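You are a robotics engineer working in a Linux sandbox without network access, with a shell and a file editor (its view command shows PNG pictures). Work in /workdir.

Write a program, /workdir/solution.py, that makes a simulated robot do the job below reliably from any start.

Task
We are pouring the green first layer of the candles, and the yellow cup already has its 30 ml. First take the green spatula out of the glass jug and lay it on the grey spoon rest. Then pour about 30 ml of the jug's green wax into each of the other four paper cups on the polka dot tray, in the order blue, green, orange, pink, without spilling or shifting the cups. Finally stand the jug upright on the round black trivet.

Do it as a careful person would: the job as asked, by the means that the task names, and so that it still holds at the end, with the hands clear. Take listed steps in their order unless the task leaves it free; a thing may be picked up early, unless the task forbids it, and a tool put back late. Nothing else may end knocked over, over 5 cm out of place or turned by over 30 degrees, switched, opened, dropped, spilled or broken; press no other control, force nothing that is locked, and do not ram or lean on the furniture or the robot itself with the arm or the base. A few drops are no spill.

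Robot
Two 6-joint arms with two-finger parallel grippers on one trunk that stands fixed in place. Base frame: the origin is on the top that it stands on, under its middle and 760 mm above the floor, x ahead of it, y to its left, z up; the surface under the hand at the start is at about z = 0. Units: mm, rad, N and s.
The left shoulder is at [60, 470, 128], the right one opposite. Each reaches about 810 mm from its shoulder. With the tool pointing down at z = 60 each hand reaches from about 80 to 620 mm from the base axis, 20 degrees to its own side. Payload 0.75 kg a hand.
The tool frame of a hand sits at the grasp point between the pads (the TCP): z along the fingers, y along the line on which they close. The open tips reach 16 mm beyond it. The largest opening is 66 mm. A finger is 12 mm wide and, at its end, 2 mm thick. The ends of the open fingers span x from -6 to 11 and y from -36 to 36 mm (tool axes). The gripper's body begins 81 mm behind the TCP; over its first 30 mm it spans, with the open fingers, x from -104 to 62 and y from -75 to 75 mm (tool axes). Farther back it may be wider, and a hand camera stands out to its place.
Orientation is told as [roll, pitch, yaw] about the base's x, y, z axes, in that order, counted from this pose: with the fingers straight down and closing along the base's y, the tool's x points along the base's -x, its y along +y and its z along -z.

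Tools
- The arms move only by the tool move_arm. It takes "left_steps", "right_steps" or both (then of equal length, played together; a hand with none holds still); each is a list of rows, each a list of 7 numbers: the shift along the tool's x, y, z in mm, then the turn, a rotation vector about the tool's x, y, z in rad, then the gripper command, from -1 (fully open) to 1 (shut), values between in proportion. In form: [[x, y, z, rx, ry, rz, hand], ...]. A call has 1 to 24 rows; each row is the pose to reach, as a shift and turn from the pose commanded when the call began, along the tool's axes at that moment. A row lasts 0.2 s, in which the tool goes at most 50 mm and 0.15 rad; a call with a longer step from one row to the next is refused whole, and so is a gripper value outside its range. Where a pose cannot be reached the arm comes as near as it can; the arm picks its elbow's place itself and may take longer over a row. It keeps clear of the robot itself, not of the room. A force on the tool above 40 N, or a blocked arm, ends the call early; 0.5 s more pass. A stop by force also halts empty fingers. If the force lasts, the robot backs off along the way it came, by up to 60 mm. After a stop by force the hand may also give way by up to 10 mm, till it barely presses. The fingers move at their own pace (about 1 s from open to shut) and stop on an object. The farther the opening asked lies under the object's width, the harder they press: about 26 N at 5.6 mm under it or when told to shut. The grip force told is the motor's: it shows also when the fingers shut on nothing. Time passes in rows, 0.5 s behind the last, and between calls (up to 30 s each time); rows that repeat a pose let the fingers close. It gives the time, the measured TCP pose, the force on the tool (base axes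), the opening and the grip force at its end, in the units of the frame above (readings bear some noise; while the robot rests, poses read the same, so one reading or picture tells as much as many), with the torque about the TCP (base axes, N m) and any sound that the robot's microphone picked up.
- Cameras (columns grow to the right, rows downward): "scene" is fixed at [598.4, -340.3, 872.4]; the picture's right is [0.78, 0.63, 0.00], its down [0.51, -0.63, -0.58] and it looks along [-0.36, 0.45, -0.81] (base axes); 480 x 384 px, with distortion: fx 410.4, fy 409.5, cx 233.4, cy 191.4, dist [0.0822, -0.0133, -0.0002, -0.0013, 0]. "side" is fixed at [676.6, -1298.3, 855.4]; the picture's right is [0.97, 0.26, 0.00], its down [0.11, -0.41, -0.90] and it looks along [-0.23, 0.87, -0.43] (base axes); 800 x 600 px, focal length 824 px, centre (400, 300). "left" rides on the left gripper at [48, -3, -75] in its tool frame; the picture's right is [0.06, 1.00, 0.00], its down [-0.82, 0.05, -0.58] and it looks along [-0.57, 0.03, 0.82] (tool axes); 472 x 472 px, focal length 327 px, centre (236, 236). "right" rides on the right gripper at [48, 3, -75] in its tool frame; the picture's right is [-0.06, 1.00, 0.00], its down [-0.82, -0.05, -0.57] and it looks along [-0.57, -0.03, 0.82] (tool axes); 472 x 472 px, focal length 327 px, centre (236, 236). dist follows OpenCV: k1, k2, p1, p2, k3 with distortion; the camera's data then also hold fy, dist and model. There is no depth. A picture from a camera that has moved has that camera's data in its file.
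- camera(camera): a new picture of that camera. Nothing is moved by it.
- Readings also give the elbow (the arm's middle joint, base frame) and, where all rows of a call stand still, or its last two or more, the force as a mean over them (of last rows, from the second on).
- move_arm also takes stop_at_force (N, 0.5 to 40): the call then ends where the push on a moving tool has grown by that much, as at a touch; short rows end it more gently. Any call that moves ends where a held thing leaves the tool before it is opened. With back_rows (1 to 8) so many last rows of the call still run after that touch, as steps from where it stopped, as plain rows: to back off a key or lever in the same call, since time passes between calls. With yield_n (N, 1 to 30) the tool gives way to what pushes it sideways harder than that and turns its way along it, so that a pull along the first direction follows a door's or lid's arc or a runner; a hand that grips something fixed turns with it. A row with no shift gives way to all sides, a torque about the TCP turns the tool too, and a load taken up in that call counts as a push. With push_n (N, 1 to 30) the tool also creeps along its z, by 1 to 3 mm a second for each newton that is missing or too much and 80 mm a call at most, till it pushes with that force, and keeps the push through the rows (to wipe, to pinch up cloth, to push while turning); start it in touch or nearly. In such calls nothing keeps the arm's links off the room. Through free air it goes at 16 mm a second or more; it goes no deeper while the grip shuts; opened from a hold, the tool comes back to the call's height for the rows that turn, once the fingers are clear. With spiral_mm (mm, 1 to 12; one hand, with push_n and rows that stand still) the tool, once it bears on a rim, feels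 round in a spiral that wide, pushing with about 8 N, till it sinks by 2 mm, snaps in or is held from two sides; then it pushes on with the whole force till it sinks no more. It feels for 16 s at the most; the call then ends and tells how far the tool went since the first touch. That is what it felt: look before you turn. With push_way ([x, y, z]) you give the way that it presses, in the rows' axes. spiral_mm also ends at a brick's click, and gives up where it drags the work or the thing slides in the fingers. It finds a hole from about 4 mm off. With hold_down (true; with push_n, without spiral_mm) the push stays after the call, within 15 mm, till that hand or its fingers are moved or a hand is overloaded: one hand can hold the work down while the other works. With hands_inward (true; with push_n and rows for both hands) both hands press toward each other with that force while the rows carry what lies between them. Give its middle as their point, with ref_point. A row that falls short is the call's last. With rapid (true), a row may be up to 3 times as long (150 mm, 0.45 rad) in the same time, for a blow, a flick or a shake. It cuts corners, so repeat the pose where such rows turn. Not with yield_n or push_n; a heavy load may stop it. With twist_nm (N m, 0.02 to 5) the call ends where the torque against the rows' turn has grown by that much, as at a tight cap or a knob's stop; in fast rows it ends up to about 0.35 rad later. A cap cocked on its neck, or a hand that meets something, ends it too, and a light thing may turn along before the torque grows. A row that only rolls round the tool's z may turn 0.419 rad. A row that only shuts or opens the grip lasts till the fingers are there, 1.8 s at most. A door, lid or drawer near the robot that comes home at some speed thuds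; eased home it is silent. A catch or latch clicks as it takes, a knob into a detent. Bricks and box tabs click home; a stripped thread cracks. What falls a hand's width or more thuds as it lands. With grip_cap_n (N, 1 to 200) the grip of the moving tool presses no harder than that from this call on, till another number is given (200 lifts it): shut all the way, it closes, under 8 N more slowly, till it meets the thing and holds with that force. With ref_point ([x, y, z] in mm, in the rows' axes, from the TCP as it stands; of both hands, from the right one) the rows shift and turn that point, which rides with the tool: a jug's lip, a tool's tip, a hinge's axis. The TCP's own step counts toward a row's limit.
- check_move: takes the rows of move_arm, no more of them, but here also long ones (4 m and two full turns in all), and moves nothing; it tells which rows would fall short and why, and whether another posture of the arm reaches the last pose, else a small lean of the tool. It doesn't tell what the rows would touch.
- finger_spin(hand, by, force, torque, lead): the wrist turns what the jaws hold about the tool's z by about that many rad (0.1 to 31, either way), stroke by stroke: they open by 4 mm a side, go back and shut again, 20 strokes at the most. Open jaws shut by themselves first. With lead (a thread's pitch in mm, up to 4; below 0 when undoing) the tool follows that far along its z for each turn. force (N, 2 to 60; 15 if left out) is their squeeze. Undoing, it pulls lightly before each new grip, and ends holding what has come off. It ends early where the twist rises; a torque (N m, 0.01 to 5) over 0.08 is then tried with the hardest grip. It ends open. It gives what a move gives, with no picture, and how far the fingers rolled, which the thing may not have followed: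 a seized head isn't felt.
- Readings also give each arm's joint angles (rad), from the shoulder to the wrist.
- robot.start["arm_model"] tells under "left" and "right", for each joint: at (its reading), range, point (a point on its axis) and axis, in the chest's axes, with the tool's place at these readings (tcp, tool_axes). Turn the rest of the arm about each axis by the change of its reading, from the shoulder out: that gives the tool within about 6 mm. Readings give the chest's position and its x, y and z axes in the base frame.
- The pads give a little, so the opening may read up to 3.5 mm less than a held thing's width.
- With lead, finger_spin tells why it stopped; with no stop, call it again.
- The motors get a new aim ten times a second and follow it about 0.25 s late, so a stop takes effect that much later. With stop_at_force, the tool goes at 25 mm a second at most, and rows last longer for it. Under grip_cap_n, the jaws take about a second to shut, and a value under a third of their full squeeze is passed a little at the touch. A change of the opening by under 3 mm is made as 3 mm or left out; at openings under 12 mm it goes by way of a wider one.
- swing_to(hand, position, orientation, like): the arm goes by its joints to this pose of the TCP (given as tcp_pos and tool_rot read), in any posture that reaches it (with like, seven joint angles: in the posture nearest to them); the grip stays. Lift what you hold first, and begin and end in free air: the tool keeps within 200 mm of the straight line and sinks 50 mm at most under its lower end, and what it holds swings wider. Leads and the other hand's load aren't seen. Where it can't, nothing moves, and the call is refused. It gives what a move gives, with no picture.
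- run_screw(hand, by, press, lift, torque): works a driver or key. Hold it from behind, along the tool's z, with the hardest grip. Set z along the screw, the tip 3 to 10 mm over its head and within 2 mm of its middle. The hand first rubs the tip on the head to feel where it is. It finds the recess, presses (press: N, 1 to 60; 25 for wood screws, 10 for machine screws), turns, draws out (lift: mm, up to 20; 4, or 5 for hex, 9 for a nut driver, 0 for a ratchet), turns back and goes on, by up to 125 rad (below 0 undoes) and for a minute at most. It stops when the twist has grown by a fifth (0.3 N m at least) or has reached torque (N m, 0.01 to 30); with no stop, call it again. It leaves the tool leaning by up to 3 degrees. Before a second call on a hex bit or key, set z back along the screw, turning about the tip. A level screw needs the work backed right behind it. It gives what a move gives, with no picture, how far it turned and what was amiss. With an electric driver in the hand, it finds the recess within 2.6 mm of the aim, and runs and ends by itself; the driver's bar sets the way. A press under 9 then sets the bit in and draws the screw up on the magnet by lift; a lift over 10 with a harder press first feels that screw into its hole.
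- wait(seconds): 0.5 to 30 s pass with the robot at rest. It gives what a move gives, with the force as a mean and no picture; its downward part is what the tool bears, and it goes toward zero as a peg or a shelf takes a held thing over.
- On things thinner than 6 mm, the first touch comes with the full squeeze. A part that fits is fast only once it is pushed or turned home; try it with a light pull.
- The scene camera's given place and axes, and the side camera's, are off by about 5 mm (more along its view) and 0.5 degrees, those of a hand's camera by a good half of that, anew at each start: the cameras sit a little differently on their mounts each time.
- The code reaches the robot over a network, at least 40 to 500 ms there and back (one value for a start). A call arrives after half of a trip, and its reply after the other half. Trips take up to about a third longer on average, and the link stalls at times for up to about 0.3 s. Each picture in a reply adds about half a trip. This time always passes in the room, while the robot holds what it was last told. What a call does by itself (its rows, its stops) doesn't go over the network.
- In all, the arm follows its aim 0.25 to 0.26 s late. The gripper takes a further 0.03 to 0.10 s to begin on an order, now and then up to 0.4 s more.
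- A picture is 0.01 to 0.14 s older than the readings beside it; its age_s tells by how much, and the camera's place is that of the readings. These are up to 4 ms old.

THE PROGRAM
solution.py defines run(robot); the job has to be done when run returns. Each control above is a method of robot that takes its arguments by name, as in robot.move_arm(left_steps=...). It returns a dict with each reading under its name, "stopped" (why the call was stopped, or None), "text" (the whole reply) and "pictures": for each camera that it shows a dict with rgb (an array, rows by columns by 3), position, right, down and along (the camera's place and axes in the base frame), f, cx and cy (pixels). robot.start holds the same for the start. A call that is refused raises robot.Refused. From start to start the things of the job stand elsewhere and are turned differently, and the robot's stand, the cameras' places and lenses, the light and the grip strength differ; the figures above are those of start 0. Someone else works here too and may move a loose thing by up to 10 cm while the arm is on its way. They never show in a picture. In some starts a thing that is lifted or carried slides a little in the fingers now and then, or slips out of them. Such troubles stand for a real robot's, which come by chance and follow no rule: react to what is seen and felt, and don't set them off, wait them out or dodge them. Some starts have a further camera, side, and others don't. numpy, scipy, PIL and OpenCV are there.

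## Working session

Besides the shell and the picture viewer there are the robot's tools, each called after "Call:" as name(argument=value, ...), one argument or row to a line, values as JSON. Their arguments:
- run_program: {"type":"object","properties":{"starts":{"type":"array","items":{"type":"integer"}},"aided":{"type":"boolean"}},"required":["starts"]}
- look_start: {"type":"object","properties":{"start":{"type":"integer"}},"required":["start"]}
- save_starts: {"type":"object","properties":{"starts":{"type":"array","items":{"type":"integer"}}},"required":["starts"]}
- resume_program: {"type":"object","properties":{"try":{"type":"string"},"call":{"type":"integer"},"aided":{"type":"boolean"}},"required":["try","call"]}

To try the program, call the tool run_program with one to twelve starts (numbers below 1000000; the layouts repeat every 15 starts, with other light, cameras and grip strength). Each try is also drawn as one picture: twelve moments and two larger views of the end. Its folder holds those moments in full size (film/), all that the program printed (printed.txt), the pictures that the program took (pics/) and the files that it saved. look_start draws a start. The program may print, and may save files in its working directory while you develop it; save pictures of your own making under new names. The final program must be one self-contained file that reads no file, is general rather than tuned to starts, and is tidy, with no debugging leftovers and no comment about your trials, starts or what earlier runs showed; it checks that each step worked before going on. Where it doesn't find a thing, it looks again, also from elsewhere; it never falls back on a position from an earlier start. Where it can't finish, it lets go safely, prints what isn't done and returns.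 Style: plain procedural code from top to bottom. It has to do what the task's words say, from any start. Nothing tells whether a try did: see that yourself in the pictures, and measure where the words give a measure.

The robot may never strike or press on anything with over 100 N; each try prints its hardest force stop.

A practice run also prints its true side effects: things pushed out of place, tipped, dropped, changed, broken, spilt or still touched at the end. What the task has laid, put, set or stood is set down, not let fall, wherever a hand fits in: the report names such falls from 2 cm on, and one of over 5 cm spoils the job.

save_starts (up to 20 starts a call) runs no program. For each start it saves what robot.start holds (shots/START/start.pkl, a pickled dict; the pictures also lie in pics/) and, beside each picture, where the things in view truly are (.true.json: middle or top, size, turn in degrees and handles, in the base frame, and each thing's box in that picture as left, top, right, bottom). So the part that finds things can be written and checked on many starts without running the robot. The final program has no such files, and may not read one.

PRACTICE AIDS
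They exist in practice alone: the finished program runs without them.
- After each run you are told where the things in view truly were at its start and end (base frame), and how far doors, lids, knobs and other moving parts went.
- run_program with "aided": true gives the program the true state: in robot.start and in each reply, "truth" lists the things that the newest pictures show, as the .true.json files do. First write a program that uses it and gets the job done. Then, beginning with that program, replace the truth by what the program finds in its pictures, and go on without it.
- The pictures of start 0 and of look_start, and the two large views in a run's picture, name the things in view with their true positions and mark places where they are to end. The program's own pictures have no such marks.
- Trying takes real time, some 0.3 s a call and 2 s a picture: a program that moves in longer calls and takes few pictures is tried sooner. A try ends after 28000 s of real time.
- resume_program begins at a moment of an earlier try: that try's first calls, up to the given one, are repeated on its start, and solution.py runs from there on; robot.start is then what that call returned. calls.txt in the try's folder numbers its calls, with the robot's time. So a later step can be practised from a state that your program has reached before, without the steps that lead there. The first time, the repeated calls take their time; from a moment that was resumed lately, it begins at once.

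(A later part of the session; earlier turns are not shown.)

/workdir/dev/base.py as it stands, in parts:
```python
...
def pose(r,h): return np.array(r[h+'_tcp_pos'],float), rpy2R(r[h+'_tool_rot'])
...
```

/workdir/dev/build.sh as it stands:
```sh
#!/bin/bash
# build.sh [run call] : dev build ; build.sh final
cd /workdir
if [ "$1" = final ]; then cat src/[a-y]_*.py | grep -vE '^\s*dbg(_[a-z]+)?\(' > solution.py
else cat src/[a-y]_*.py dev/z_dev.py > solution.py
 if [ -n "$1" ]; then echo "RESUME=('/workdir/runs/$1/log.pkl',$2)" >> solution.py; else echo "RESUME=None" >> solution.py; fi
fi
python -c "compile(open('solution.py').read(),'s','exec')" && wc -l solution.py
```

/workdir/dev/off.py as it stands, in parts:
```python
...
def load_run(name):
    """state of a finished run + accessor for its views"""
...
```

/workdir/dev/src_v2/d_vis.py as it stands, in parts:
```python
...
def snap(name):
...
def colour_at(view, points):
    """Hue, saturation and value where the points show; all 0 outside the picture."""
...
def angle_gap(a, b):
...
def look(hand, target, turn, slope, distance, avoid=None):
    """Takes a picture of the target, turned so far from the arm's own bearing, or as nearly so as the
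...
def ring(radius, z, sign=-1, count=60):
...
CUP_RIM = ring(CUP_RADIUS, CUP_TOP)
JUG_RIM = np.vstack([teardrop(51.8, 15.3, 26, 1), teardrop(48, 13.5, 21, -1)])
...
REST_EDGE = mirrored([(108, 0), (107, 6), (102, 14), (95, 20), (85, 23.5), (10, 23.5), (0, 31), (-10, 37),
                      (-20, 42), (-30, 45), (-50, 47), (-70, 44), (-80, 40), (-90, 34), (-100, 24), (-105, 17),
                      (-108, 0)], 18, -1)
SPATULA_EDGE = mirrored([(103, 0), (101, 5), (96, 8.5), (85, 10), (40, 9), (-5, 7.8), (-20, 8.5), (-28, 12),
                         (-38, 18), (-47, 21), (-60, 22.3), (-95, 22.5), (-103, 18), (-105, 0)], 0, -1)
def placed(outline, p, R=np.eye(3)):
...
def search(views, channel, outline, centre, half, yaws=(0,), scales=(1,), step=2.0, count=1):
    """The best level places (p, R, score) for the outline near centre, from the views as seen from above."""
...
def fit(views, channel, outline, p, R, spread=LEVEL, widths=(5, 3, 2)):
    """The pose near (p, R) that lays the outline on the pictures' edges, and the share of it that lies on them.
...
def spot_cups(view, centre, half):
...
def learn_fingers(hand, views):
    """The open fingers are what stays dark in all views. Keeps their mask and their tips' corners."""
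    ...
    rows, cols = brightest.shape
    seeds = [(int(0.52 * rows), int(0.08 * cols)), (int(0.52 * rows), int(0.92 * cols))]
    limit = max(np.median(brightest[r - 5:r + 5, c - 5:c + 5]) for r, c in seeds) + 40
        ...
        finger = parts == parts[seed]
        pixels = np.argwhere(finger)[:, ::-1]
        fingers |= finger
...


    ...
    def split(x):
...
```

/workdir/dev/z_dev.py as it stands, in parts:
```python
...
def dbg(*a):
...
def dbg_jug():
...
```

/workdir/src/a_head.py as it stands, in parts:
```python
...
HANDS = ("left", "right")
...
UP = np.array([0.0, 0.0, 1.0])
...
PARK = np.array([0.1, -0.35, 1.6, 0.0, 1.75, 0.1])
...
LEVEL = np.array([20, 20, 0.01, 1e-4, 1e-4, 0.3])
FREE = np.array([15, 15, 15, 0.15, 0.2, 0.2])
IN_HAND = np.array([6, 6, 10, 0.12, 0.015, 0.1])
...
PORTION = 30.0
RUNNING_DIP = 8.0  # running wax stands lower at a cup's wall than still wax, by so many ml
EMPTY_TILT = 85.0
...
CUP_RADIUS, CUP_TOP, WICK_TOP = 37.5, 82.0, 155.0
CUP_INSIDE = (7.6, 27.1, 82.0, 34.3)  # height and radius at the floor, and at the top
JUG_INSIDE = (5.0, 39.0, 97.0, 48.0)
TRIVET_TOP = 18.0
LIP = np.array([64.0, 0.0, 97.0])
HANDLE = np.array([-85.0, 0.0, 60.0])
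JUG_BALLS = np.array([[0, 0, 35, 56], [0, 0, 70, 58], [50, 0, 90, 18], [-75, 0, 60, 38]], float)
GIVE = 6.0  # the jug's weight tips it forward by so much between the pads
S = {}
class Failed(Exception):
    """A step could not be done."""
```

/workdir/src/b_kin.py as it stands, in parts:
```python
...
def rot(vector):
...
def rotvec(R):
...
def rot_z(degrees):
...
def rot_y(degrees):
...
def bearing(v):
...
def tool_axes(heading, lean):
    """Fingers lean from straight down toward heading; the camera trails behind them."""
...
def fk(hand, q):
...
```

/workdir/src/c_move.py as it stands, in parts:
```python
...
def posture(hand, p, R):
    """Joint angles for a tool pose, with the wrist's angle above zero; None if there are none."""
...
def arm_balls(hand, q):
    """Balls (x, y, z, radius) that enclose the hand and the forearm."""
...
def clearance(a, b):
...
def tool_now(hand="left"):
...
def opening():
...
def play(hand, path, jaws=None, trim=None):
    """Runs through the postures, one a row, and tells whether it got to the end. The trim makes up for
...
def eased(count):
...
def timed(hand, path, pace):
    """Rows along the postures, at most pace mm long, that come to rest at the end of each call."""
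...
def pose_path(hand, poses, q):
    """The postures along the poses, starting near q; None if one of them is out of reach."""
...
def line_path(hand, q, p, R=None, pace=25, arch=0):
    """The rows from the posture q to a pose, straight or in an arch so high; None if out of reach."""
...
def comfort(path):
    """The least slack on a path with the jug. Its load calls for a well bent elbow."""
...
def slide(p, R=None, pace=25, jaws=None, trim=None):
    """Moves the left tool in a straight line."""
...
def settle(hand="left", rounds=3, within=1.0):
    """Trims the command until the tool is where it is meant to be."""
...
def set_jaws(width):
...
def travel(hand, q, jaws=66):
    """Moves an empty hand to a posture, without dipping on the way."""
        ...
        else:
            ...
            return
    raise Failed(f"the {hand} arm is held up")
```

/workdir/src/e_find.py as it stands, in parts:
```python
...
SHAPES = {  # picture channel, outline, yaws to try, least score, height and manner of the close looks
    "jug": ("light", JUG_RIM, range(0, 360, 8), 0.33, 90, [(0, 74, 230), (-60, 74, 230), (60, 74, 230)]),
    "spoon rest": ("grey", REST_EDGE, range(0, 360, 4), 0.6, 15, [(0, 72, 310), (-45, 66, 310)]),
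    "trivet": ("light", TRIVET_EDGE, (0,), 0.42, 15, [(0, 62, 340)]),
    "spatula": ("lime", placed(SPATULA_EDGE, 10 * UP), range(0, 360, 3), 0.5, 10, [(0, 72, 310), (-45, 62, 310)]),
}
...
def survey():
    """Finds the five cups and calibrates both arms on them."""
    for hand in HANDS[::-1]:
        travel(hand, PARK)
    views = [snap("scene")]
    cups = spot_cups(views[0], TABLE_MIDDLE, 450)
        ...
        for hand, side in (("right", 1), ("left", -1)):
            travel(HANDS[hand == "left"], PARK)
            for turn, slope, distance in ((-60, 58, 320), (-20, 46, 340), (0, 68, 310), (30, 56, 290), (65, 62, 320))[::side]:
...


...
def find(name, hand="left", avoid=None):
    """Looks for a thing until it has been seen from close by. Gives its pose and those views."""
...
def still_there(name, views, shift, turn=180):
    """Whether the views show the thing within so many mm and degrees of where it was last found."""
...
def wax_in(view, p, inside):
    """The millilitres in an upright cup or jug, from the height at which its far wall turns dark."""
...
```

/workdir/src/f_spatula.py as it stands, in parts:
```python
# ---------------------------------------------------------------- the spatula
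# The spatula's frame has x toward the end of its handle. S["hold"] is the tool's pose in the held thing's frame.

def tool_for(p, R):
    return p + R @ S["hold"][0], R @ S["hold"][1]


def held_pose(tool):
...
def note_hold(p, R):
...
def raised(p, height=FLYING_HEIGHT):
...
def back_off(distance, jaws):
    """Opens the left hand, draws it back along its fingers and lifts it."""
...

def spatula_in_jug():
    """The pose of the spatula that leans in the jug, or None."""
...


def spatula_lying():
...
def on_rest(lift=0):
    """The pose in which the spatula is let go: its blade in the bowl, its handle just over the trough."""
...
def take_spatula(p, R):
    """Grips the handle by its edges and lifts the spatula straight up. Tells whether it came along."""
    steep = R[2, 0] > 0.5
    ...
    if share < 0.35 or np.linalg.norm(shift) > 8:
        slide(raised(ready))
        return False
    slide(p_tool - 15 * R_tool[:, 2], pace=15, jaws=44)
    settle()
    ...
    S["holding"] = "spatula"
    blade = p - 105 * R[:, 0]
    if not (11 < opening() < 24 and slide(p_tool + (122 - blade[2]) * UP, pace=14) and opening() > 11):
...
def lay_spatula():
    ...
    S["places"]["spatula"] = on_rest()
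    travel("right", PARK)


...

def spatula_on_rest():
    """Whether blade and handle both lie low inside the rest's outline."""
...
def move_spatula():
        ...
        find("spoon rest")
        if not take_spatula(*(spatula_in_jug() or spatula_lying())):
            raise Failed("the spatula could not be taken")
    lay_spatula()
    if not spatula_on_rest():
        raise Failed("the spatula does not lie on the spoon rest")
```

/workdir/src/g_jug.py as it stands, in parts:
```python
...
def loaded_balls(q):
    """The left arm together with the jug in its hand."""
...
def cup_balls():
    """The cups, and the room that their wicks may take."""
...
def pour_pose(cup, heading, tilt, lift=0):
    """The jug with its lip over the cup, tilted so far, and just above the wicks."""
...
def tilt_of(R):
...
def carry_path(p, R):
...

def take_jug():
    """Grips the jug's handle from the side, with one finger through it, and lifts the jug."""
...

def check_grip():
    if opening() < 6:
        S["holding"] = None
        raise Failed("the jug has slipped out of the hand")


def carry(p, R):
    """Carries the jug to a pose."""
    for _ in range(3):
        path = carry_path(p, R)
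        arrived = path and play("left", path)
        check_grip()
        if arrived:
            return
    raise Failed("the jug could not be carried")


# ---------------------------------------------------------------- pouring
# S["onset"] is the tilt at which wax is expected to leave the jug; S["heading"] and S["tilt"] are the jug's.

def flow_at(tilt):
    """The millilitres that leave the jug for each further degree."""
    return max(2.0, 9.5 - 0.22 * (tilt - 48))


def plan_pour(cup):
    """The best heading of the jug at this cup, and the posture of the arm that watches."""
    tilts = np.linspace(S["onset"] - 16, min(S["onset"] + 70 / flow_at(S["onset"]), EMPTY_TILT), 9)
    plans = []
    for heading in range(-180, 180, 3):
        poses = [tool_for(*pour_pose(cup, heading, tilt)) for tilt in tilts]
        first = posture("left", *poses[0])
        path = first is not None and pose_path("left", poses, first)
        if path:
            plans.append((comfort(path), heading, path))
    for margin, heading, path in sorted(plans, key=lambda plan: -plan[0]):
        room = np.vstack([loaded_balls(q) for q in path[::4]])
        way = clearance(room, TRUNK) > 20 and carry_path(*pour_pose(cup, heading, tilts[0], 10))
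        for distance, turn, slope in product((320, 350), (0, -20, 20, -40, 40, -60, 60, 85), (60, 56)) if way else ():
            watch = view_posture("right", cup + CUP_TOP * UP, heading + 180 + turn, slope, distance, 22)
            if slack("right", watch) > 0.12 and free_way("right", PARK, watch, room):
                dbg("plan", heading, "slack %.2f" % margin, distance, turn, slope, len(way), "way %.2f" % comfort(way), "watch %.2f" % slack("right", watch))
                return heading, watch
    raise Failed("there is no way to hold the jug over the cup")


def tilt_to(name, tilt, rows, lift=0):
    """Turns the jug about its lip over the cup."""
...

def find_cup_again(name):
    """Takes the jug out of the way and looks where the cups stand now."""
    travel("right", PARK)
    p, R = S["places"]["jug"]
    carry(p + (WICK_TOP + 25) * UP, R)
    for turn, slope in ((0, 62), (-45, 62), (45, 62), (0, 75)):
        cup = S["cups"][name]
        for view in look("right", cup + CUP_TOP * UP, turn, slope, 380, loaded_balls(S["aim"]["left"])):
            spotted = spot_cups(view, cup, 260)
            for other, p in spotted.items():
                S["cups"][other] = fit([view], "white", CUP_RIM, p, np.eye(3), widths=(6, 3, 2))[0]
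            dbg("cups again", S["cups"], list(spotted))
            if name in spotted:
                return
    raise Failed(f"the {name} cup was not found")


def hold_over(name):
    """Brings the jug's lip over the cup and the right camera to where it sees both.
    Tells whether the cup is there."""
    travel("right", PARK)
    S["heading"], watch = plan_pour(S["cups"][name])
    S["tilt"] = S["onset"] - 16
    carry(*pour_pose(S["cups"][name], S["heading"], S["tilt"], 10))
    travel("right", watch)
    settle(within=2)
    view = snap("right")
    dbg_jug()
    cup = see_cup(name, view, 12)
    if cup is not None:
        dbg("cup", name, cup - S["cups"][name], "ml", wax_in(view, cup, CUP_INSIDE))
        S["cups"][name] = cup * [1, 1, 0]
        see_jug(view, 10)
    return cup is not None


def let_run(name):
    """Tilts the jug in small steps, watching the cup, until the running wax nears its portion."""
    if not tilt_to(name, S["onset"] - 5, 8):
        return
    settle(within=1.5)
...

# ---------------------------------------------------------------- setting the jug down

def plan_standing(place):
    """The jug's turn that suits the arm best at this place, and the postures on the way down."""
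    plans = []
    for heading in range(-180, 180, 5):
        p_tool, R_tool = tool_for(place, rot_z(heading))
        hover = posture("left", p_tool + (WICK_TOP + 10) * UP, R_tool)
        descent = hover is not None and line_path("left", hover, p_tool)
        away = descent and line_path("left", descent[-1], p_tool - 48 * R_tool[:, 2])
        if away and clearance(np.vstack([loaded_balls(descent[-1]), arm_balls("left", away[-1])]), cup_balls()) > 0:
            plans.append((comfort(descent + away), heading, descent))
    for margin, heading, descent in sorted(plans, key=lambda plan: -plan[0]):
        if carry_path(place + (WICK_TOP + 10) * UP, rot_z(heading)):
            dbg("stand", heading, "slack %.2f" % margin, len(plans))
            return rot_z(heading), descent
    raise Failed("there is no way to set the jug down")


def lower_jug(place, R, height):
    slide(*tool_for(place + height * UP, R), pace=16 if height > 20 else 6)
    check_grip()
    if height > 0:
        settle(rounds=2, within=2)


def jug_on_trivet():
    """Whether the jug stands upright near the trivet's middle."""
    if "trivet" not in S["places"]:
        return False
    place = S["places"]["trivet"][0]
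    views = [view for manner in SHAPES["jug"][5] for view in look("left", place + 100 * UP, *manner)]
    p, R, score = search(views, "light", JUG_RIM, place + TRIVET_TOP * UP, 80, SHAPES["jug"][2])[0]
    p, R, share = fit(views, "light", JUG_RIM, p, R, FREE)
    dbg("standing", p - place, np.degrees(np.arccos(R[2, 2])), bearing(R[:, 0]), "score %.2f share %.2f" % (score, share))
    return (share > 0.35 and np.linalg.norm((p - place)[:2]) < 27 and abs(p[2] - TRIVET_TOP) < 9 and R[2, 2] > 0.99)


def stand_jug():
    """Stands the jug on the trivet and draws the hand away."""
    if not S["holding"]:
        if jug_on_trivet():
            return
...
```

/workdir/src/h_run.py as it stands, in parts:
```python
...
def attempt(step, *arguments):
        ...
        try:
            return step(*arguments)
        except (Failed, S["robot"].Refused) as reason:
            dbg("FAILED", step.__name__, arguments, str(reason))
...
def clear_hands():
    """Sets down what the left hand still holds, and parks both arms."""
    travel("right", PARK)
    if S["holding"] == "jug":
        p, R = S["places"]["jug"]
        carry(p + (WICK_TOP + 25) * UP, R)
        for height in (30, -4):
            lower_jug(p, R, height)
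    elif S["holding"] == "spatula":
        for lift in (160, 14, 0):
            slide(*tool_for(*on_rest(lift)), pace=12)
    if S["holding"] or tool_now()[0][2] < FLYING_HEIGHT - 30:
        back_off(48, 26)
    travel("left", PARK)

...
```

View /workdir/view/a.png

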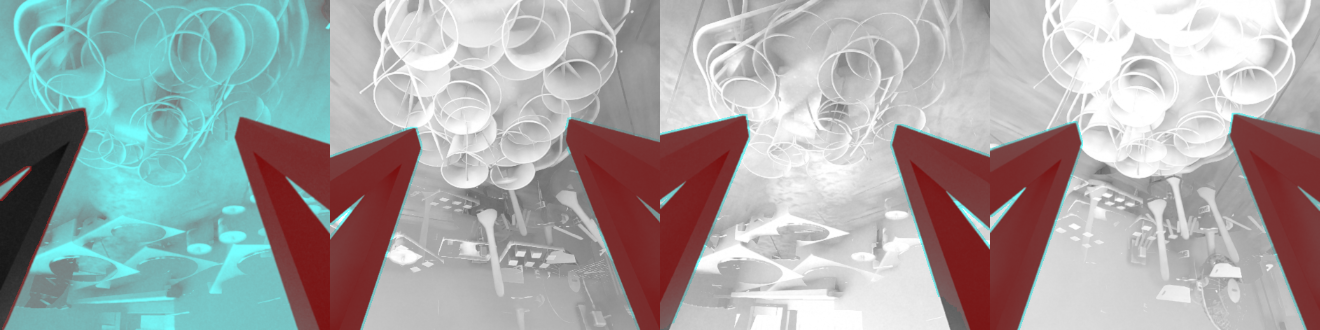

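```bash
cd /workdir; cat > dev/stat.py <<'E'
import sys,glob,re,numpy as np
rows=[]
for f in sorted(sum([glob.glob(f'/workdir/runs/{a}_*/dbg.txt') for a in sys.argv[1:]],[])):
    t=open(f).read(); last=None; o=[]; first=None
    for l in t.split('\n'):
        m=re.match(r'\[\d+\]   t \S+ tilt (\S+) \S+ ml (\S+) (\S+) (\w+)',l)
        if m:
            last=[float(x) for x in m.groups()[:3]]
            if first is None and m.group(4)=='True': first=last[0]
        m=re.match(r'\[\d+\] poured (\w+) (\S+)',l)
        if m and (last or float(m.group(2))):
            if last and last[2]>0: rows.append((last[0],last[1],last[2],float(m.group(2))))
            o.append(m.group(1)[0]+m.group(2)+('' if last else '*')); last=None
    g=lambda p:(re.findall(p,t) or ['-'])[-1]
    print(f.split('/')[3][4:],'fill',g(r'fill (\(.*?\) \S+)'),'first',first,' '.join(o[:8]),'| pre',max([float(x) for x in re.findall(r'\] cup \w+ .* ml (\S+)',t)]+[0]),'| stand',g(r'stand (\S+) slack'),g(r'standing (.*) score'), 'FAIL'*t.count('FAILED'),'!!'*t.count('!!'))
r=np.array(rows); d=r[:,3]-r[:,2]; print('final-level %.1f +- %.1f; final-reading %.1f +- %.1f; final %.1f +- %.1f'%(d.mean(),d.std(),(r[:,3]-r[:,1]).mean(),(r[:,3]-r[:,1]).std(),r[:,3].mean(),r[:,3].std()),np.polyfit(r[:,0],d,1))
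E
python dev/stat.py 016 017; grep -h "still there" runs/017_*/dbg.txt | awk '{k=$4; s=$NF; if(!(k in m)||s<m[k])m[k]=s} END{for(k in m)print k,m[k]}'; grep -h "still there trivet" runs/017_*/dbg.txt | cut -d' ' -f5- | paste - - | head -12
```

```text
start1 fill (163.9 156.4 160.0) 47.1 first 50.2 b32.6 g31.6 o30.7 p28.8 | pre 0.0 | stand -95 -  
start2 fill (165.3 171.0 158.0) 46.5 first None  | pre 0 | stand - -  
start3 fill (159.4 154.9 161.7) 47.1 first 49.3 b31.5 g29.1 o28.1 p30.9 | pre 0.0 | stand -95 -  
start4 fill (159.9 165.9 161.7) 46.9 first 50.9 b31.1 g31.2 o31.2 p29.5 | pre 0.0 | stand -95 -  
start0 fill (168.8 172.7 164.2) 46.1 first 49.2 b31.9 g32.7 o30.2 p30.8 | pre 0.0 | stand -100 [ 8.7 -2.2 17.4] 0.5 -64.6  
start10 fill (171.0 166.3 161.4) 46.4 first 48.6 b32.8 g32.3 o31.2 p30.5 | pre 0.0 | stand -100 [ 4.9  1.2 18. ] 0.8 -101.1  
start11 fill (150.9 159.2 142.2) 48.1 first 49.4 b23.9 b33.3* g31.1 o29.3 p29.7 | pre 0.0 | stand -95 [ 5.3  2.4 16.1] 1.2 -6.9  
start12 fill (183.1 175.7 186.6) 44.5 first 48.5 b34.1 g32.3 o32.2 p31.4 | pre 0.0 | stand -95 [-3.8  2.2 17.4] 3.1 5.8  
start13 fill - first None  | pre 0 | stand - - FAILFAILFAILFAILFAIL 
start14 fill (165.8 165.0 166.4) 46.4 first 48.6 b32.0 g31.5 o30.2 p29.6 | pre 0.0 | stand -95 [ 1.2 -0.8 17.4] 0.3 -8.9  
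start2 fill (165.2 170.8 158.2) 46.5 first 49.6 b26.8 b32.8* g31.3 o33.5 p28.5 | pre 0.0 | stand -100 [-1.1 -2.9 16.9] 0.4 -57.2  
start22 fill (162.7 161.4 157.3) 46.9 first 48.2 b33.0 g31.4 o30.6 p30.8 | pre 0.0 | stand -95 [-0.9  0.7 17.2] 0.4 -96.3  
start5 fill (157.6 160.7 164.3) 47.0 first 49.2 b31.9 g31.5 o31.7 p29.5 | pre 0.0 | stand -95 [-5.1  1.9 16.6] 2.6 -96.4  
start6 fill (163.8 168.6 151.5) 46.6 first 49.7 b31.0 g33.5 o32.8 p29.2 | pre 0.0 | stand -100 [-5.5  2.1 17.4] 0.9 -53.9  
start8 fill (165.5 167.8 166.5) 46.3 first 48.5 b29.9 g0.0 o31.1 p30.7 | pre 0.0 | stand -105 [-3.7  2.3 17.8] 0.4 -104.3  
start9 fill (156.7 155.3 154.3) 47.6 first 51.6 b33.4 g31.0 o28.4 p29.3 | pre 0.0 | stand -100 [ 3.4 -2.4 17.2] 1.1 -55.9  
final-level 8.7 +- 1.7; final-reading 8.0 +- 2.1; final 30.9 +- 1.8 [-0.08240759 13.50254419]
trivet 0.46
jug 0.49
spoon 0.50
[1.8 0.5 0. ] turn -0.1 share 0.55	[1.6 0.4 0. ] turn -0.1 share 0.63
[1.1 0.6 0. ] turn -0.2 share 0.52	[1.  0.5 0. ] turn -0.2 share 0.56
[-1.3 -1.2  0. ] turn -0.0 share 0.56	[-1.2 -1.4  0. ] turn -0.2 share 0.57
[0.6 1.4 0. ] turn 0.2 share 0.53	[0.9 1.2 0. ] turn 0.0 share 0.58
[-0.7  0.2  0. ] turn 0.0 share 0.47	[4.4 4.2 0. ] turn -5.0 share 0.47
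[0.8 0.4 0. ] turn -0.1 share 0.49	[1.1 0.3 0. ] turn -0.3 share 0.56
[1.2 1.7 0. ] turn -0.0 share 0.46	[0.7 1.9 0. ] turn 0.1 share 0.46
[0.2 1.2 0. ] turn -0.2 share 0.51	[0.1 1.1 0. ] turn 0.2 share 0.51
[-0.5  1.6  0. ] turn 0.1 share 0.49	[-0.1  1.2  0. ] turn 0.2 share 0.54
[0.7 1.  0. ] turn 0.2 share 0.51	[1. 1. 0.] turn 0.0 share 0.53
[0.7 0.6 0. ] turn 0.0 share 0.48	[0.4 1.  0. ] turn 0.3 share 0.51
```

```bash
cd /workdir; grep -h "standing" runs/017_*/dbg.txt | cut -d' ' -f3- | head -12; cat > dev/w2.py <<'E'
exec(open('/workdir/dev/off.py').read()); import re; ECHO=False
for run in sorted(glob.glob('/workdir/runs/017_*')):
    t=open(run+'/dbg.txt').read(); m=re.search(r'\[(\d+)\] still there spoon rest',t)
    if not m: continue
    log,V=load_run(run.split('/')[-1]); i=int(m.group(1)); lean,flip=map(int,re.search(r'at spatula (\d+) (\d+)',t).groups())
    axes=tool_axes(180,lean)@rot_z(flip); S['hold']=[72,0,0]-axes@[2.5,0,9],axes
    j=i-1
    v=V(i); p,R=held_pose(tool_now()); pr,Rr=S['places']['spoon rest']
    p2,R2,sh2=fit([v],'grey',REST_EDGE,pr,Rr,widths=(7,4,2)); shift=p2-pr
    grip=np.array([72,0,0.]); out=placed(SPATULA_EDGE,-grip)
    p1,R1,sh=fit([v],'lime',out,p+R@grip+shift,R,np.array([15,4,4,.1,.2,.03]),(16,8,4,2))
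    tr=[x for x in log[i][2]['truth'] if 'spatula' in x['name']][0]
    print(run[-7:],'shift',shift[:2],'off',(p1-shift-p-R@grip)@R,np.degrees(rotvec(R.T@R1)),'%.2f'%sh,'truth-model',tr['centre']-p,tr['tilt'],'rest err',(pr-[260,270,0])[:2])
E
python dev/w2.py
```

```text
[ 8.7 -2.2 17.4] 0.5 -64.6 score 0.40 share 0.62
[ 4.9  1.2 18. ] 0.8 -101.1 score 0.41 share 0.69
[ 5.3  2.4 16.1] 1.2 -6.9 score 0.44 share 0.67
[-3.8  2.2 17.4] 3.1 5.8 score 0.42 share 0.64
[ 1.2 -0.8 17.4] 0.3 -8.9 score 0.42 share 0.56
[-1.1 -2.9 16.9] 0.4 -57.2 score 0.39 share 0.64
[-0.9  0.7 17.2] 0.4 -96.3 score 0.40 share 0.63
[-5.1  1.9 16.6] 2.6 -96.4 score 0.39 share 0.63
[-5.5  2.1 17.4] 0.9 -53.9 score 0.41 share 0.63
[-3.7  2.3 17.8] 0.4 -104.3 score 0.41 share 0.65
[ 3.4 -2.4 17.2] 1.1 -55.9 score 0.39 share 0.62
_start0 shift [-0.6 -6.9] off [ 8.8 -2.  -4.3] [ 6.8 -2.1  0.5] 1.00 truth-model [-1.  -2.7 -0.9] 11 rest err [0.8 1.8]
start10 shift [-0.2 -8.5] off [ 2.8  0.3 -8.4] [ 9.  -0.7 -0.1] 1.00 truth-model [-10.5  -4.2  -4.9] 10 rest err [9.4 1.8]
start11 shift [-2.4 -8.1] off [ 7.1 -0.5 -3.8] [ 6.8 -1.2  0.9] 1.00 truth-model [-5.  -3.5  0.3] 9 rest err [4.5 1.6]
start12 shift [-4.5 -8.3] off [ 5.8 -1.6 -5. ] [19.7 -1.8  0.3] 1.00 truth-model [ 7.4 -7.3 -1.4] 20 rest err [-7.1  5.4]
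start14 shift [-2.  -9.8] off [10.  -0.1 -8.6] [ 9.1 -1.1  0.3] 1.00 truth-model [ 0.9 -2.5 -0.6] 10 rest err [-1.8  3.2]
_start2 shift [ 4.5 -9. ] off [12.5 -2.8 -3.5] [ 7.7 -1.2  0.1] 1.00 truth-model [-6.  -3.2  2.2] 11 rest err [6.3 3.3]
start22 shift [-3.2 -7. ] off [ 7.8  0.2 -5.1] [ 7.5 -1.5  0.9] 1.00 truth-model [-0.2 -2.6  0.9] 10 rest err [0.2 3.2]
_start5 shift [-3.  -9.2] off [11.8 -2.5 -4.1] [ 6.6 -1.2  0.4] 1.00 truth-model [-2.7  1.3  2.1] 10 rest err [3.6 1.5]
_start6 shift [-6.4 -6.9] off [ 7.9 -3.6 -3.8] [ 7.5 -1.4  1. ] 1.00 truth-model [-0.4 -2.4  1.9] 9 rest err [2.3 0.2]
_start8 shift [ 1.4 -8.4] off [ 7.1 -0.9 -6.5] [ 7.3 -0.9  0.3] 1.00 truth-model [-6.1 -0.7 -1.2] 10 rest err [5.4 0.5]
_start9 shift [ -1.6 -11.3] off [12.4 -1.6 -7.6] [ 7.1 -0.9  0.2] 1.00 truth-model [ 1.1 -5.8  0.1] 10 rest err [-1.2  4.7]
```

```bash
cd /workdir; python - <<'E'
def sub(f,a,b,n=1):
    s=open(f).read(); assert s.count(a)>=1,(f,a); open(f,'w').write(s.replace(a,b,n))
def cut(f,a,b,new):
    s=open(f).read(); i=s.index(a); j=s.index(b,i) if b else len(s); open(f,'w').write(s[:i]+new+s[j:])
cut('src/d_vis.py','    seeds = [(int(0.52 * rows)','        pixels = np.argwhere(finger)','''    band = slice(int(0.4 * rows), int(0.85 * rows))
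    roots = np.s_[band, :cols // 16], np.s_[band, -cols // 16:]
    parts = label(brightest < max(np.median(brightest[root]) for root in roots) + 38)[0]
    corners, fingers = [], np.zeros((rows, cols), np.uint8)
    for inward, root in zip((1, -1), roots):
        finger = parts == np.bincount(parts[root].ravel())[1:].argmax() + 1
''')
sub('src/a_head.py','RUNNING_DIP = 8.0','RUNNING_DIP = 8.7')
sub('src/c_move.py','''    raise Failed(f"the {hand} arm is held up")
''','''    raise Failed(f"the {hand} arm is held up")


def park(hand):
    if np.abs(S["aim"][hand] - PARK).max() > 0.12:
        travel(hand, PARK)
''')
sub('src/e_find.py','''    for hand in HANDS[::-1]:
        travel(hand, PARK)
''','''    park("left")
''')
sub('src/e_find.py','travel(HANDS[hand == "left"], PARK)','park(HANDS[hand == "left"])')
cut('src/f_spatula.py','# ---------------------------------------------------------------- the spatula','def tool_for','''# ---------------------------------------------------------------- holding things
# S["hold"] is the left tool's pose in the frame of the thing that it holds.

''')
sub('src/f_spatula.py','''def spatula_in_jug():''','''def check_grip():
    if opening() < 5:
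        name = S["holding"]
        back_off(48, 26)
        raise Failed(f"the {name} is not in the hand")


def lift_or_lower(p, R, pace):
    """Moves the held thing straight to a pose."""
    for _ in range(3):
        arrived = slide(*tool_for(p, R), pace)
        check_grip()
        if arrived:
            return
    raise Failed(f"the {S['holding']} could not be moved on")


# ---------------------------------------------------------------- the spatula
# The spatula's frame has x toward the end of its handle.

def spatula_in_jug():''')
sub('src/f_spatula.py',' and lifts the spatula straight up. Tells whether it came along."""',', lifts the spatula straight up and lets it drip."""')
sub('src/f_spatula.py','''        slide(raised(ready))
        return False
''','''        slide(raised(ready))
        raise Failed("the spatula has been moved")
''')
cut('src/f_spatula.py','''    blade = p - 105 * R[:, 0]''','def spatula_on_rest','''    check_grip()
    p, R = held_pose(fk("left", S["aim"]["left"]))
    blade_height = p[2] - 105 * R[2, 0]
    lift_or_lower(p + (LIP[2] + 25 - blade_height) * UP, R, 14)
    S["reply"] = S["robot"].wait(seconds=3)
    lift_or_lower(p + (WICK_TOP + 10 - blade_height) * UP, R, 25)


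def lay_spatula():
    """Carries the spatula over the rest, sees how both lie, and lays it down."""
    above = posture("left", *tool_for(*on_rest(160)))
    if above is None:
        raise Failed("the spoon rest is out of reach")
    play("left", timed("left", np.linspace(S["aim"]["left"], above, 9), 28), trim=np.zeros(6))
    check_grip()
    lift_or_lower(*on_rest(60), 25)
    settle()
    views = look("right", on_rest(10)[0], -15, 48, 400)
    if still_there("spoon rest", views, 18, 7):
        p, R = held_pose(tool_now())
        p_seen, R_seen, share = fit(views + [snap("scene")], "lime", SPATULA_EDGE, p, R, FREE, (16, 8, 4, 2))
        dbg("spatula in hand", p_seen - p, np.degrees(rotvec(R.T @ R_seen)), "share %.2f" % share, opening())
        if share > 0.6 and np.linalg.norm(p_seen - p) > 12:
            note_hold(p_seen, rot(np.cross(R[:, 0], R_seen[:, 0])) @ R)
        lift_or_lower(*on_rest(14), 12)
        settle()
        lift_or_lower(*on_rest(), 5)
        settle(rounds=1, within=2)
        back_off(50, 27)
        S["places"]["spatula"] = on_rest()
    else:
        lift_or_lower(*on_rest(160), 25)
        p, R = held_pose(tool_now())
        find("spoon rest", "right", np.array([[*(p + x * R[:, 0]), 30] for x in (-85, -40, 0, 40)]))
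        raise Failed("the spoon rest has been moved")


''')
sub('src/f_spatula.py','''        if not take_spatula(*(spatula_in_jug() or spatula_lying())):
            raise Failed("the spatula could not be taken")
    lay_spatula()
''','''        take_spatula(*(spatula_in_jug() or spatula_lying()))
    lay_spatula()
    park("right")
''')
cut('src/g_jug.py','def take_jug():','# ---------------------------------------------------------------- pouring','''def carry(p, R):
    for _ in range(3):
        path = carry_path(p, R)
        arrived = path and play("left", path)
        check_grip()
        if arrived:
            return
    raise Failed("the jug could not be carried")


def plan_grip(p, R):
    """Chooses the hold on the jug's handle. Gives the way down to its side, and the room that the lift needs."""
    for heading, lean in product((83, -83, 72, -72), (66, 58, 74)):
        axes = tool_axes(heading, lean)
        S["hold"] = HANDLE + 5 * axes[:, 2], axes
        p_tool, R_tool = tool_for(p, R)
        ready = p_tool - 48 * R_tool[:, 2]
        above = posture("left", raised(ready, 250), R_tool)
        descent = above is not None and line_path("left", above, ready)
        approach = descent and line_path("left", descent[-1], p_tool)
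        lift = approach and line_path("left", approach[-1], p_tool + CARRY_HEIGHT * UP)
        if lift and clearance(arm_balls("left", approach[0]), cup_balls()) > 0:
            dbg("grip", heading, lean)
            return [above] + descent, np.vstack([loaded_balls(q) for q in lift[::4] + [lift[-1], above]])
    raise Failed("the jug's handle is out of reach")


def take_jug():
    """Grips the jug's handle from the side, with one finger through it, and lifts the jug."""
    p, R, views = find("jug")
    if "trivet" in S["places"] and np.linalg.norm(p - S["places"]["trivet"][0]) < 100:
        raise Failed("the jug stands off the trivet's middle")
    fill = np.median([wax_in(view, p, JUG_INSIDE) for view in views])
    S.setdefault("onset", np.clip(49.5 - (fill - 138) / 9, 20, 55) if fill else 25)
    dbg("fill", [wax_in(view, p, JUG_INSIDE) for view in views], S["onset"])
    descent, room = plan_grip(p, R)
    p_tool, R_tool = tool_for(p, R)
    travel("left", descent[0], 22)
    arrived = play("left", descent[1:])
    settle()
    if not (arrived and still_there("jug", look("right", p + 110 * UP, 0, 50, 330, room), 13, 22)):
        slide(*fk("left", descent[0]))
        raise Failed("the jug has been moved")
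    slide(p_tool - 14 * R_tool[:, 2], pace=8)
    settle()
    slide(p_tool, pace=5)
    settle(rounds=2)
    set_jaws(0)
    dbg("gripped", opening(), tool_now()[0] - p_tool)
    if not 6 < opening() < 14:
        back_off(48, 26)
        raise Failed("the jug's handle was missed")
    S["holding"] = "jug"
    S["hold"] = HANDLE + rot_y(-GIVE) @ (S["hold"][0] - HANDLE), rot_y(-GIVE) @ S["hold"][1]
    lift_or_lower(p + 25 * UP, R, 5)
    settle()
    dbg_jug()
    lift_or_lower(p + CARRY_HEIGHT * UP, R, 16)


def see_jug(view, within):
    """Notes anew how the jug sits in the hand if its lip is off by more than within.
    A slight turn counts as a shift."""
    p, R = held_pose(tool_now())
    p_seen, R_seen, share = fit([view], "light", JUG_RIM, p, R, IN_HAND, (12, 8, 4, 2.5))
    lip = p_seen + R_seen @ LIP
    dbg("    see jug", lip - p - R @ LIP, np.degrees(rotvec(R.T @ R_seen)), "share %.2f" % share)
    if share > 0.45 and np.linalg.norm(lip - p - R @ LIP) > within:
        R = R_seen if np.linalg.norm(rotvec(R.T @ R_seen)) > 0.15 else R
        note_hold(lip - R @ LIP, R)


''')
cut('src/g_jug.py','def tilt_to(','def find_cup_again','''def break_off(reason):
    """Takes the jug back to where it arrived over the cup, at which tilt nothing runs."""
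    play("left", timed("left", np.linspace(S["aim"]["left"], S["arrival"], 9), 30))
    raise Failed(reason)


def tilt_to(name, tilt, rows, lift=0):
    """Turns the jug about its lip over the cup."""
    shares = np.r_[0, eased(rows)]
    poses = [pour_pose(S["cups"][name], S["heading"], S["tilt"] + (tilt - S["tilt"]) * u, lift * u) for u in shares]
    path = pose_path("left", [tool_for(*pose) for pose in poses], S["aim"]["left"])
    done = path and play("left", (path + np.outer(1 - shares, S["aim"]["left"] - path[0]))[1:])
    check_grip()
    if not done:
        break_off("the jug could not be tilted")
    S["tilt"] = tilt


def see_cup(name, view, within):
    """The cup's place in the view, or None if that is not within so many mm of where it was."""
    p, _, share = fit([view], "white", CUP_RIM, S["cups"][name], np.eye(3), LEVEL + [0, 0, 3, 0, 0, 0], (6, 3, 2))
    dbg("    see cup", p - S["cups"][name], "share %.2f" % share)
    return p if share > 0.5 and np.linalg.norm(p - S["cups"][name]) < within else None


def watch_cup(name):
    """Looks at the jug's lip and into the cup. Gives its millilitres, and whether any wax shows in it."""
    view = snap("right")
    cup = see_cup(name, view, 8)
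    if cup is None:
        break_off(f"the {name} cup has been moved")
    mouth = np.vstack([ring(r, CUP_TOP, count=6 * r)[:, 0] for r in range(1, 33)]) + cup
    hue, saturation, _ = colour_at(view, mouth)
    amount = wax_in(view, cup, CUP_INSIDE)
    shows = amount > 0 or np.mean((angle_gap(hue, 145) < 30) & (saturation > 0.35)) > 0.01
    see_jug(view, 7 if shows else 3)
    return amount, shows


''')
cut('src/g_jug.py','def find_cup_again','# ---------------------------------------------------------------- setting the jug down','''def find_cup_again(name):
    """Takes the jug out of the way and looks where the cups stand now."""
    park("right")
    p, R = S["places"]["jug"]
    carry(p + CARRY_HEIGHT * UP, R)
    for turn, slope in ((0, 62), (-45, 62), (45, 62), (0, 75)):
        cup = S["cups"][name]
        for view in look("right", cup + CUP_TOP * UP, turn, slope, 380, loaded_balls(S["aim"]["left"])):
            spotted = spot_cups(view, cup, 260)
            for other, p in spotted.items():
                S["cups"][other] = fit([view], "white", CUP_RIM, p, np.eye(3), widths=(6, 3, 2))[0]
            dbg("cups again", S["cups"], list(spotted))
            if name in spotted:
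                return


def hold_over(name):
    """Brings the jug's lip over the cup, and the right camera to where it sees both."""
    park("right")
    S["heading"], watch = plan_pour(S["cups"][name])
    S["tilt"] = S["onset"] - 16
    carry(*pour_pose(S["cups"][name], S["heading"], S["tilt"], 10))
    S["arrival"] = S["aim"]["left"]
    travel("right", watch)
    settle(rounds=2, within=2)
    view = snap("right")
    dbg_jug()
    cup = see_cup(name, view, 12)
    if cup is None:
        find_cup_again(name)
        raise Failed(f"the {name} cup is not where it was")
    dbg("cup", name, cup - S["cups"][name], "ml", wax_in(view, cup, CUP_INSIDE))
    S["cups"][name] = cup * [1, 1, 0]
    see_jug(view, 10)


def let_run(name):
    """Tilts the jug in small steps, watching the cup, until the running wax nears its portion."""
    level, gain, shows = 0, 3.2, False
    while level < PORTION - RUNNING_DIP - gain / 2 and S["tilt"] < EMPTY_TILT:
        gain = 3.2 if level < 12 else 1.8
        tilt_to(name, S["tilt"] + (gain / flow_at(S["tilt"]) if shows else 0.9), 1)
        amount, shows = watch_cup(name)
        level = (level + gain + amount) / 2 if amount else 0
        S["onset"] = max(S["onset"], S["tilt"]) if level < 12 else S["tilt"]
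        dbg("  t", S["reply"]["t"], "tilt", S["tilt"], tilt_of(held_pose(tool_now())[1]), "ml", amount, level, shows)


def pour(name):
    """Brings the wax in a cup up to its portion."""
    if not S["holding"]:
        take_jug()
    hold_over(name)
    tilt_to(name, S["onset"] - 5, 8)
    settle(rounds=2, within=1.5)
    dbg_jug()
    for _ in range(12):
        S["amounts"][name] = watch_cup(name)[0]
        missing = PORTION - S["amounts"][name]
        dbg("poured", name, S["amounts"][name], "tilt", S["onset"])
        if missing < 3 or S["onset"] >= EMPTY_TILT:
            break
        if missing > PORTION / 2:
            let_run(name)
        else:
            S["onset"] += np.clip((missing - 3) / flow_at(S["onset"]), 0.25, 3)
            tilt_to(name, S["onset"], 6)
            S["reply"] = S["robot"].wait(seconds=1)
        dbg_jug()
        tilt_to(name, S["tilt"] - 9, 3)
        S["reply"] = S["robot"].wait(seconds=2)
    tilt_to(name, S["onset"] - 16, 4, 10)


''')
cut('src/g_jug.py','def plan_standing',None,'''def plan_standing(place):
    """The jug's turn that suits the arm best at this place, and the room that it needs on the way down."""
    plans = []
    for heading in range(-180, 180, 5):
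        p_tool, R_tool = tool_for(place, rot_z(heading))
        hover = posture("left", p_tool + CARRY_HEIGHT * UP, R_tool)
        descent = hover is not None and line_path("left", hover, p_tool)
        away = descent and line_path("left", descent[-1], p_tool - 48 * R_tool[:, 2])
        if away and clearance(np.vstack([loaded_balls(descent[-1]), arm_balls("left", away[-1])]), cup_balls()) > 0:
            plans.append((comfort(descent + away), heading, descent))
    for margin, heading, descent in sorted(plans, key=lambda plan: -plan[0]):
        if carry_path(place + CARRY_HEIGHT * UP, rot_z(heading)):
            dbg("stand", heading, "slack %.2f" % margin, len(plans))
            return rot_z(heading), np.vstack([loaded_balls(q) for q in descent[::4]])
    raise Failed("there is no way to set the jug down")


def touch_down(place, R):
    lift_or_lower(place + 12 * UP, R, 8)
    settle(rounds=2, within=2)
    lift_or_lower(place - 4 * UP, R, 5)


def jug_on_trivet():
    """Whether the jug stands upright near the trivet's middle."""
    place = S["places"]["trivet"][0] + TRIVET_TOP * UP
    views = [view for manner in SHAPES["jug"][5] for view in look("left", place + 80 * UP, *manner)]
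    p, R, score = search(views, "light", JUG_RIM, place, 80, SHAPES["jug"][2])[0]
    p, R, share = fit(views, "light", JUG_RIM, p, R, FREE)
    dbg("standing", p - place, np.degrees(np.arccos(R[2, 2])), bearing(R[:, 0]), "score %.2f share %.2f" % (score, share))
    return share > 0.35 and np.linalg.norm(p - place) < 32 and abs(p[2] - place[2]) < 9 and R[2, 2] > 0.99


def stand_jug():
    """Stands the jug on the trivet and draws the hand away."""
    if not S["holding"]:
        if "trivet" in S["places"] and jug_on_trivet():
            return
        take_jug()
    park("right")
    place = find("trivet", "right", loaded_balls(S["aim"]["left"]))[0] + TRIVET_TOP * UP
    park("right")
    R, room = plan_standing(place)
    carry(place + CARRY_HEIGHT * UP, R)
    lift_or_lower(place + 45 * UP, R, 16)
    settle(rounds=2, within=2)
    views = look("right", place + 70 * UP, 0, 45, 380, room)
    dbg_jug()
    if still_there("trivet", views, 15):
        see_jug(views[0], 14)
        touch_down(place, R)
        dbg_jug()
        if still_there("trivet", [snap("right")], 15):
            back_off(48, 26)
    park("right")
    if S["holding"]:
        lift_or_lower(place + CARRY_HEIGHT * UP, R, 16)
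        raise Failed("the trivet has been moved")
    if not jug_on_trivet():
        raise Failed("the jug does not stand on the trivet")


''')
sub('src/a_head.py','TRIVET_TOP = 18.0\n','TRIVET_TOP = 18.0\nCARRY_HEIGHT = WICK_TOP + 20\n')
sub('src/h_run.py','''        try:
            return step(*arguments)''','''        try:
            park("right")
            return step(*arguments)''')
cut('src/h_run.py','''    travel("right", PARK)
    if S["holding"] == "jug":''','''    if S["holding"] or''','''    if S["holding"] == "jug":
        p, R = S["places"]["jug"]
        carry(p + CARRY_HEIGHT * UP, R)
        touch_down(p, R)
    elif S["holding"] == "spatula":
        for lift in (160, 0):
            lift_or_lower(*on_rest(lift), 12)
''')
sub('src/h_run.py','    travel("left", PARK)','    park("left")')
sub('src/h_run.py','and parks both arms','and parks it')
sub('dev/stat.py',"if m and (last or float(m.group(2))):","if m and (last or float(m.group(2))>0):")
E
python dev/sim.py 1 | tail -2; cat > dev/w3.py <<'E'
exec(open('/workdir/dev/off.py').read())
for run in sorted(glob.glob('/workdir/runs/017_*')):
    log,V=load_run(run.split('/')[-1]); old=dict(S['tips']); views=[V(i) for i in range(1,26) if log[i][0]=='camera']
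    for h in HANDS: learn_fingers(h,views)
    print(run[-7:],*[(round(float(1-S['clear'][h].mean()),2),int(np.abs(S['tips'][h]-old[h]).max())) for h in HANDS],end=' ')
E
python dev/w3.py; dev/build.sh
```

```text
[0] stand -95 slack 0.18 8
0.7314403057098389
_start0 (0.2, 1) (0.22, 0) start10 (0.23, 3) (0.21, 1) start11 (0.22, 0) (0.24, 1) start12 (0.23, 1) (0.23, 2) start13 (0.23, 346) (0.23, 3) start14 (0.21, 1) (0.21, 0) _start2 (0.23, 2) (0.24, 1) start22 (0.22, 1) (0.22, 1) _start5 (0.21, 0) (0.23, 3) _start6 (0.23, 1) (0.22, 2) _start8 (0.22, 0) (0.22, 1) _start9 (0.23, 0) (0.23, 1) 1310 solution.py
```

```bash
cd /workdir; python - <<'E'
s=open('src/g_jug.py').read()
s=s.replace('''max(S["onset"], S["tilt"]) if level < 12 else S["tilt"]''','''S["tilt"] if shows else max(S["onset"], S["tilt"])''')
open('src/g_jug.py','w').write(s)
E
dev/build.sh; cp -r src dev/src_v3
```

```text
1310 solution.py
```

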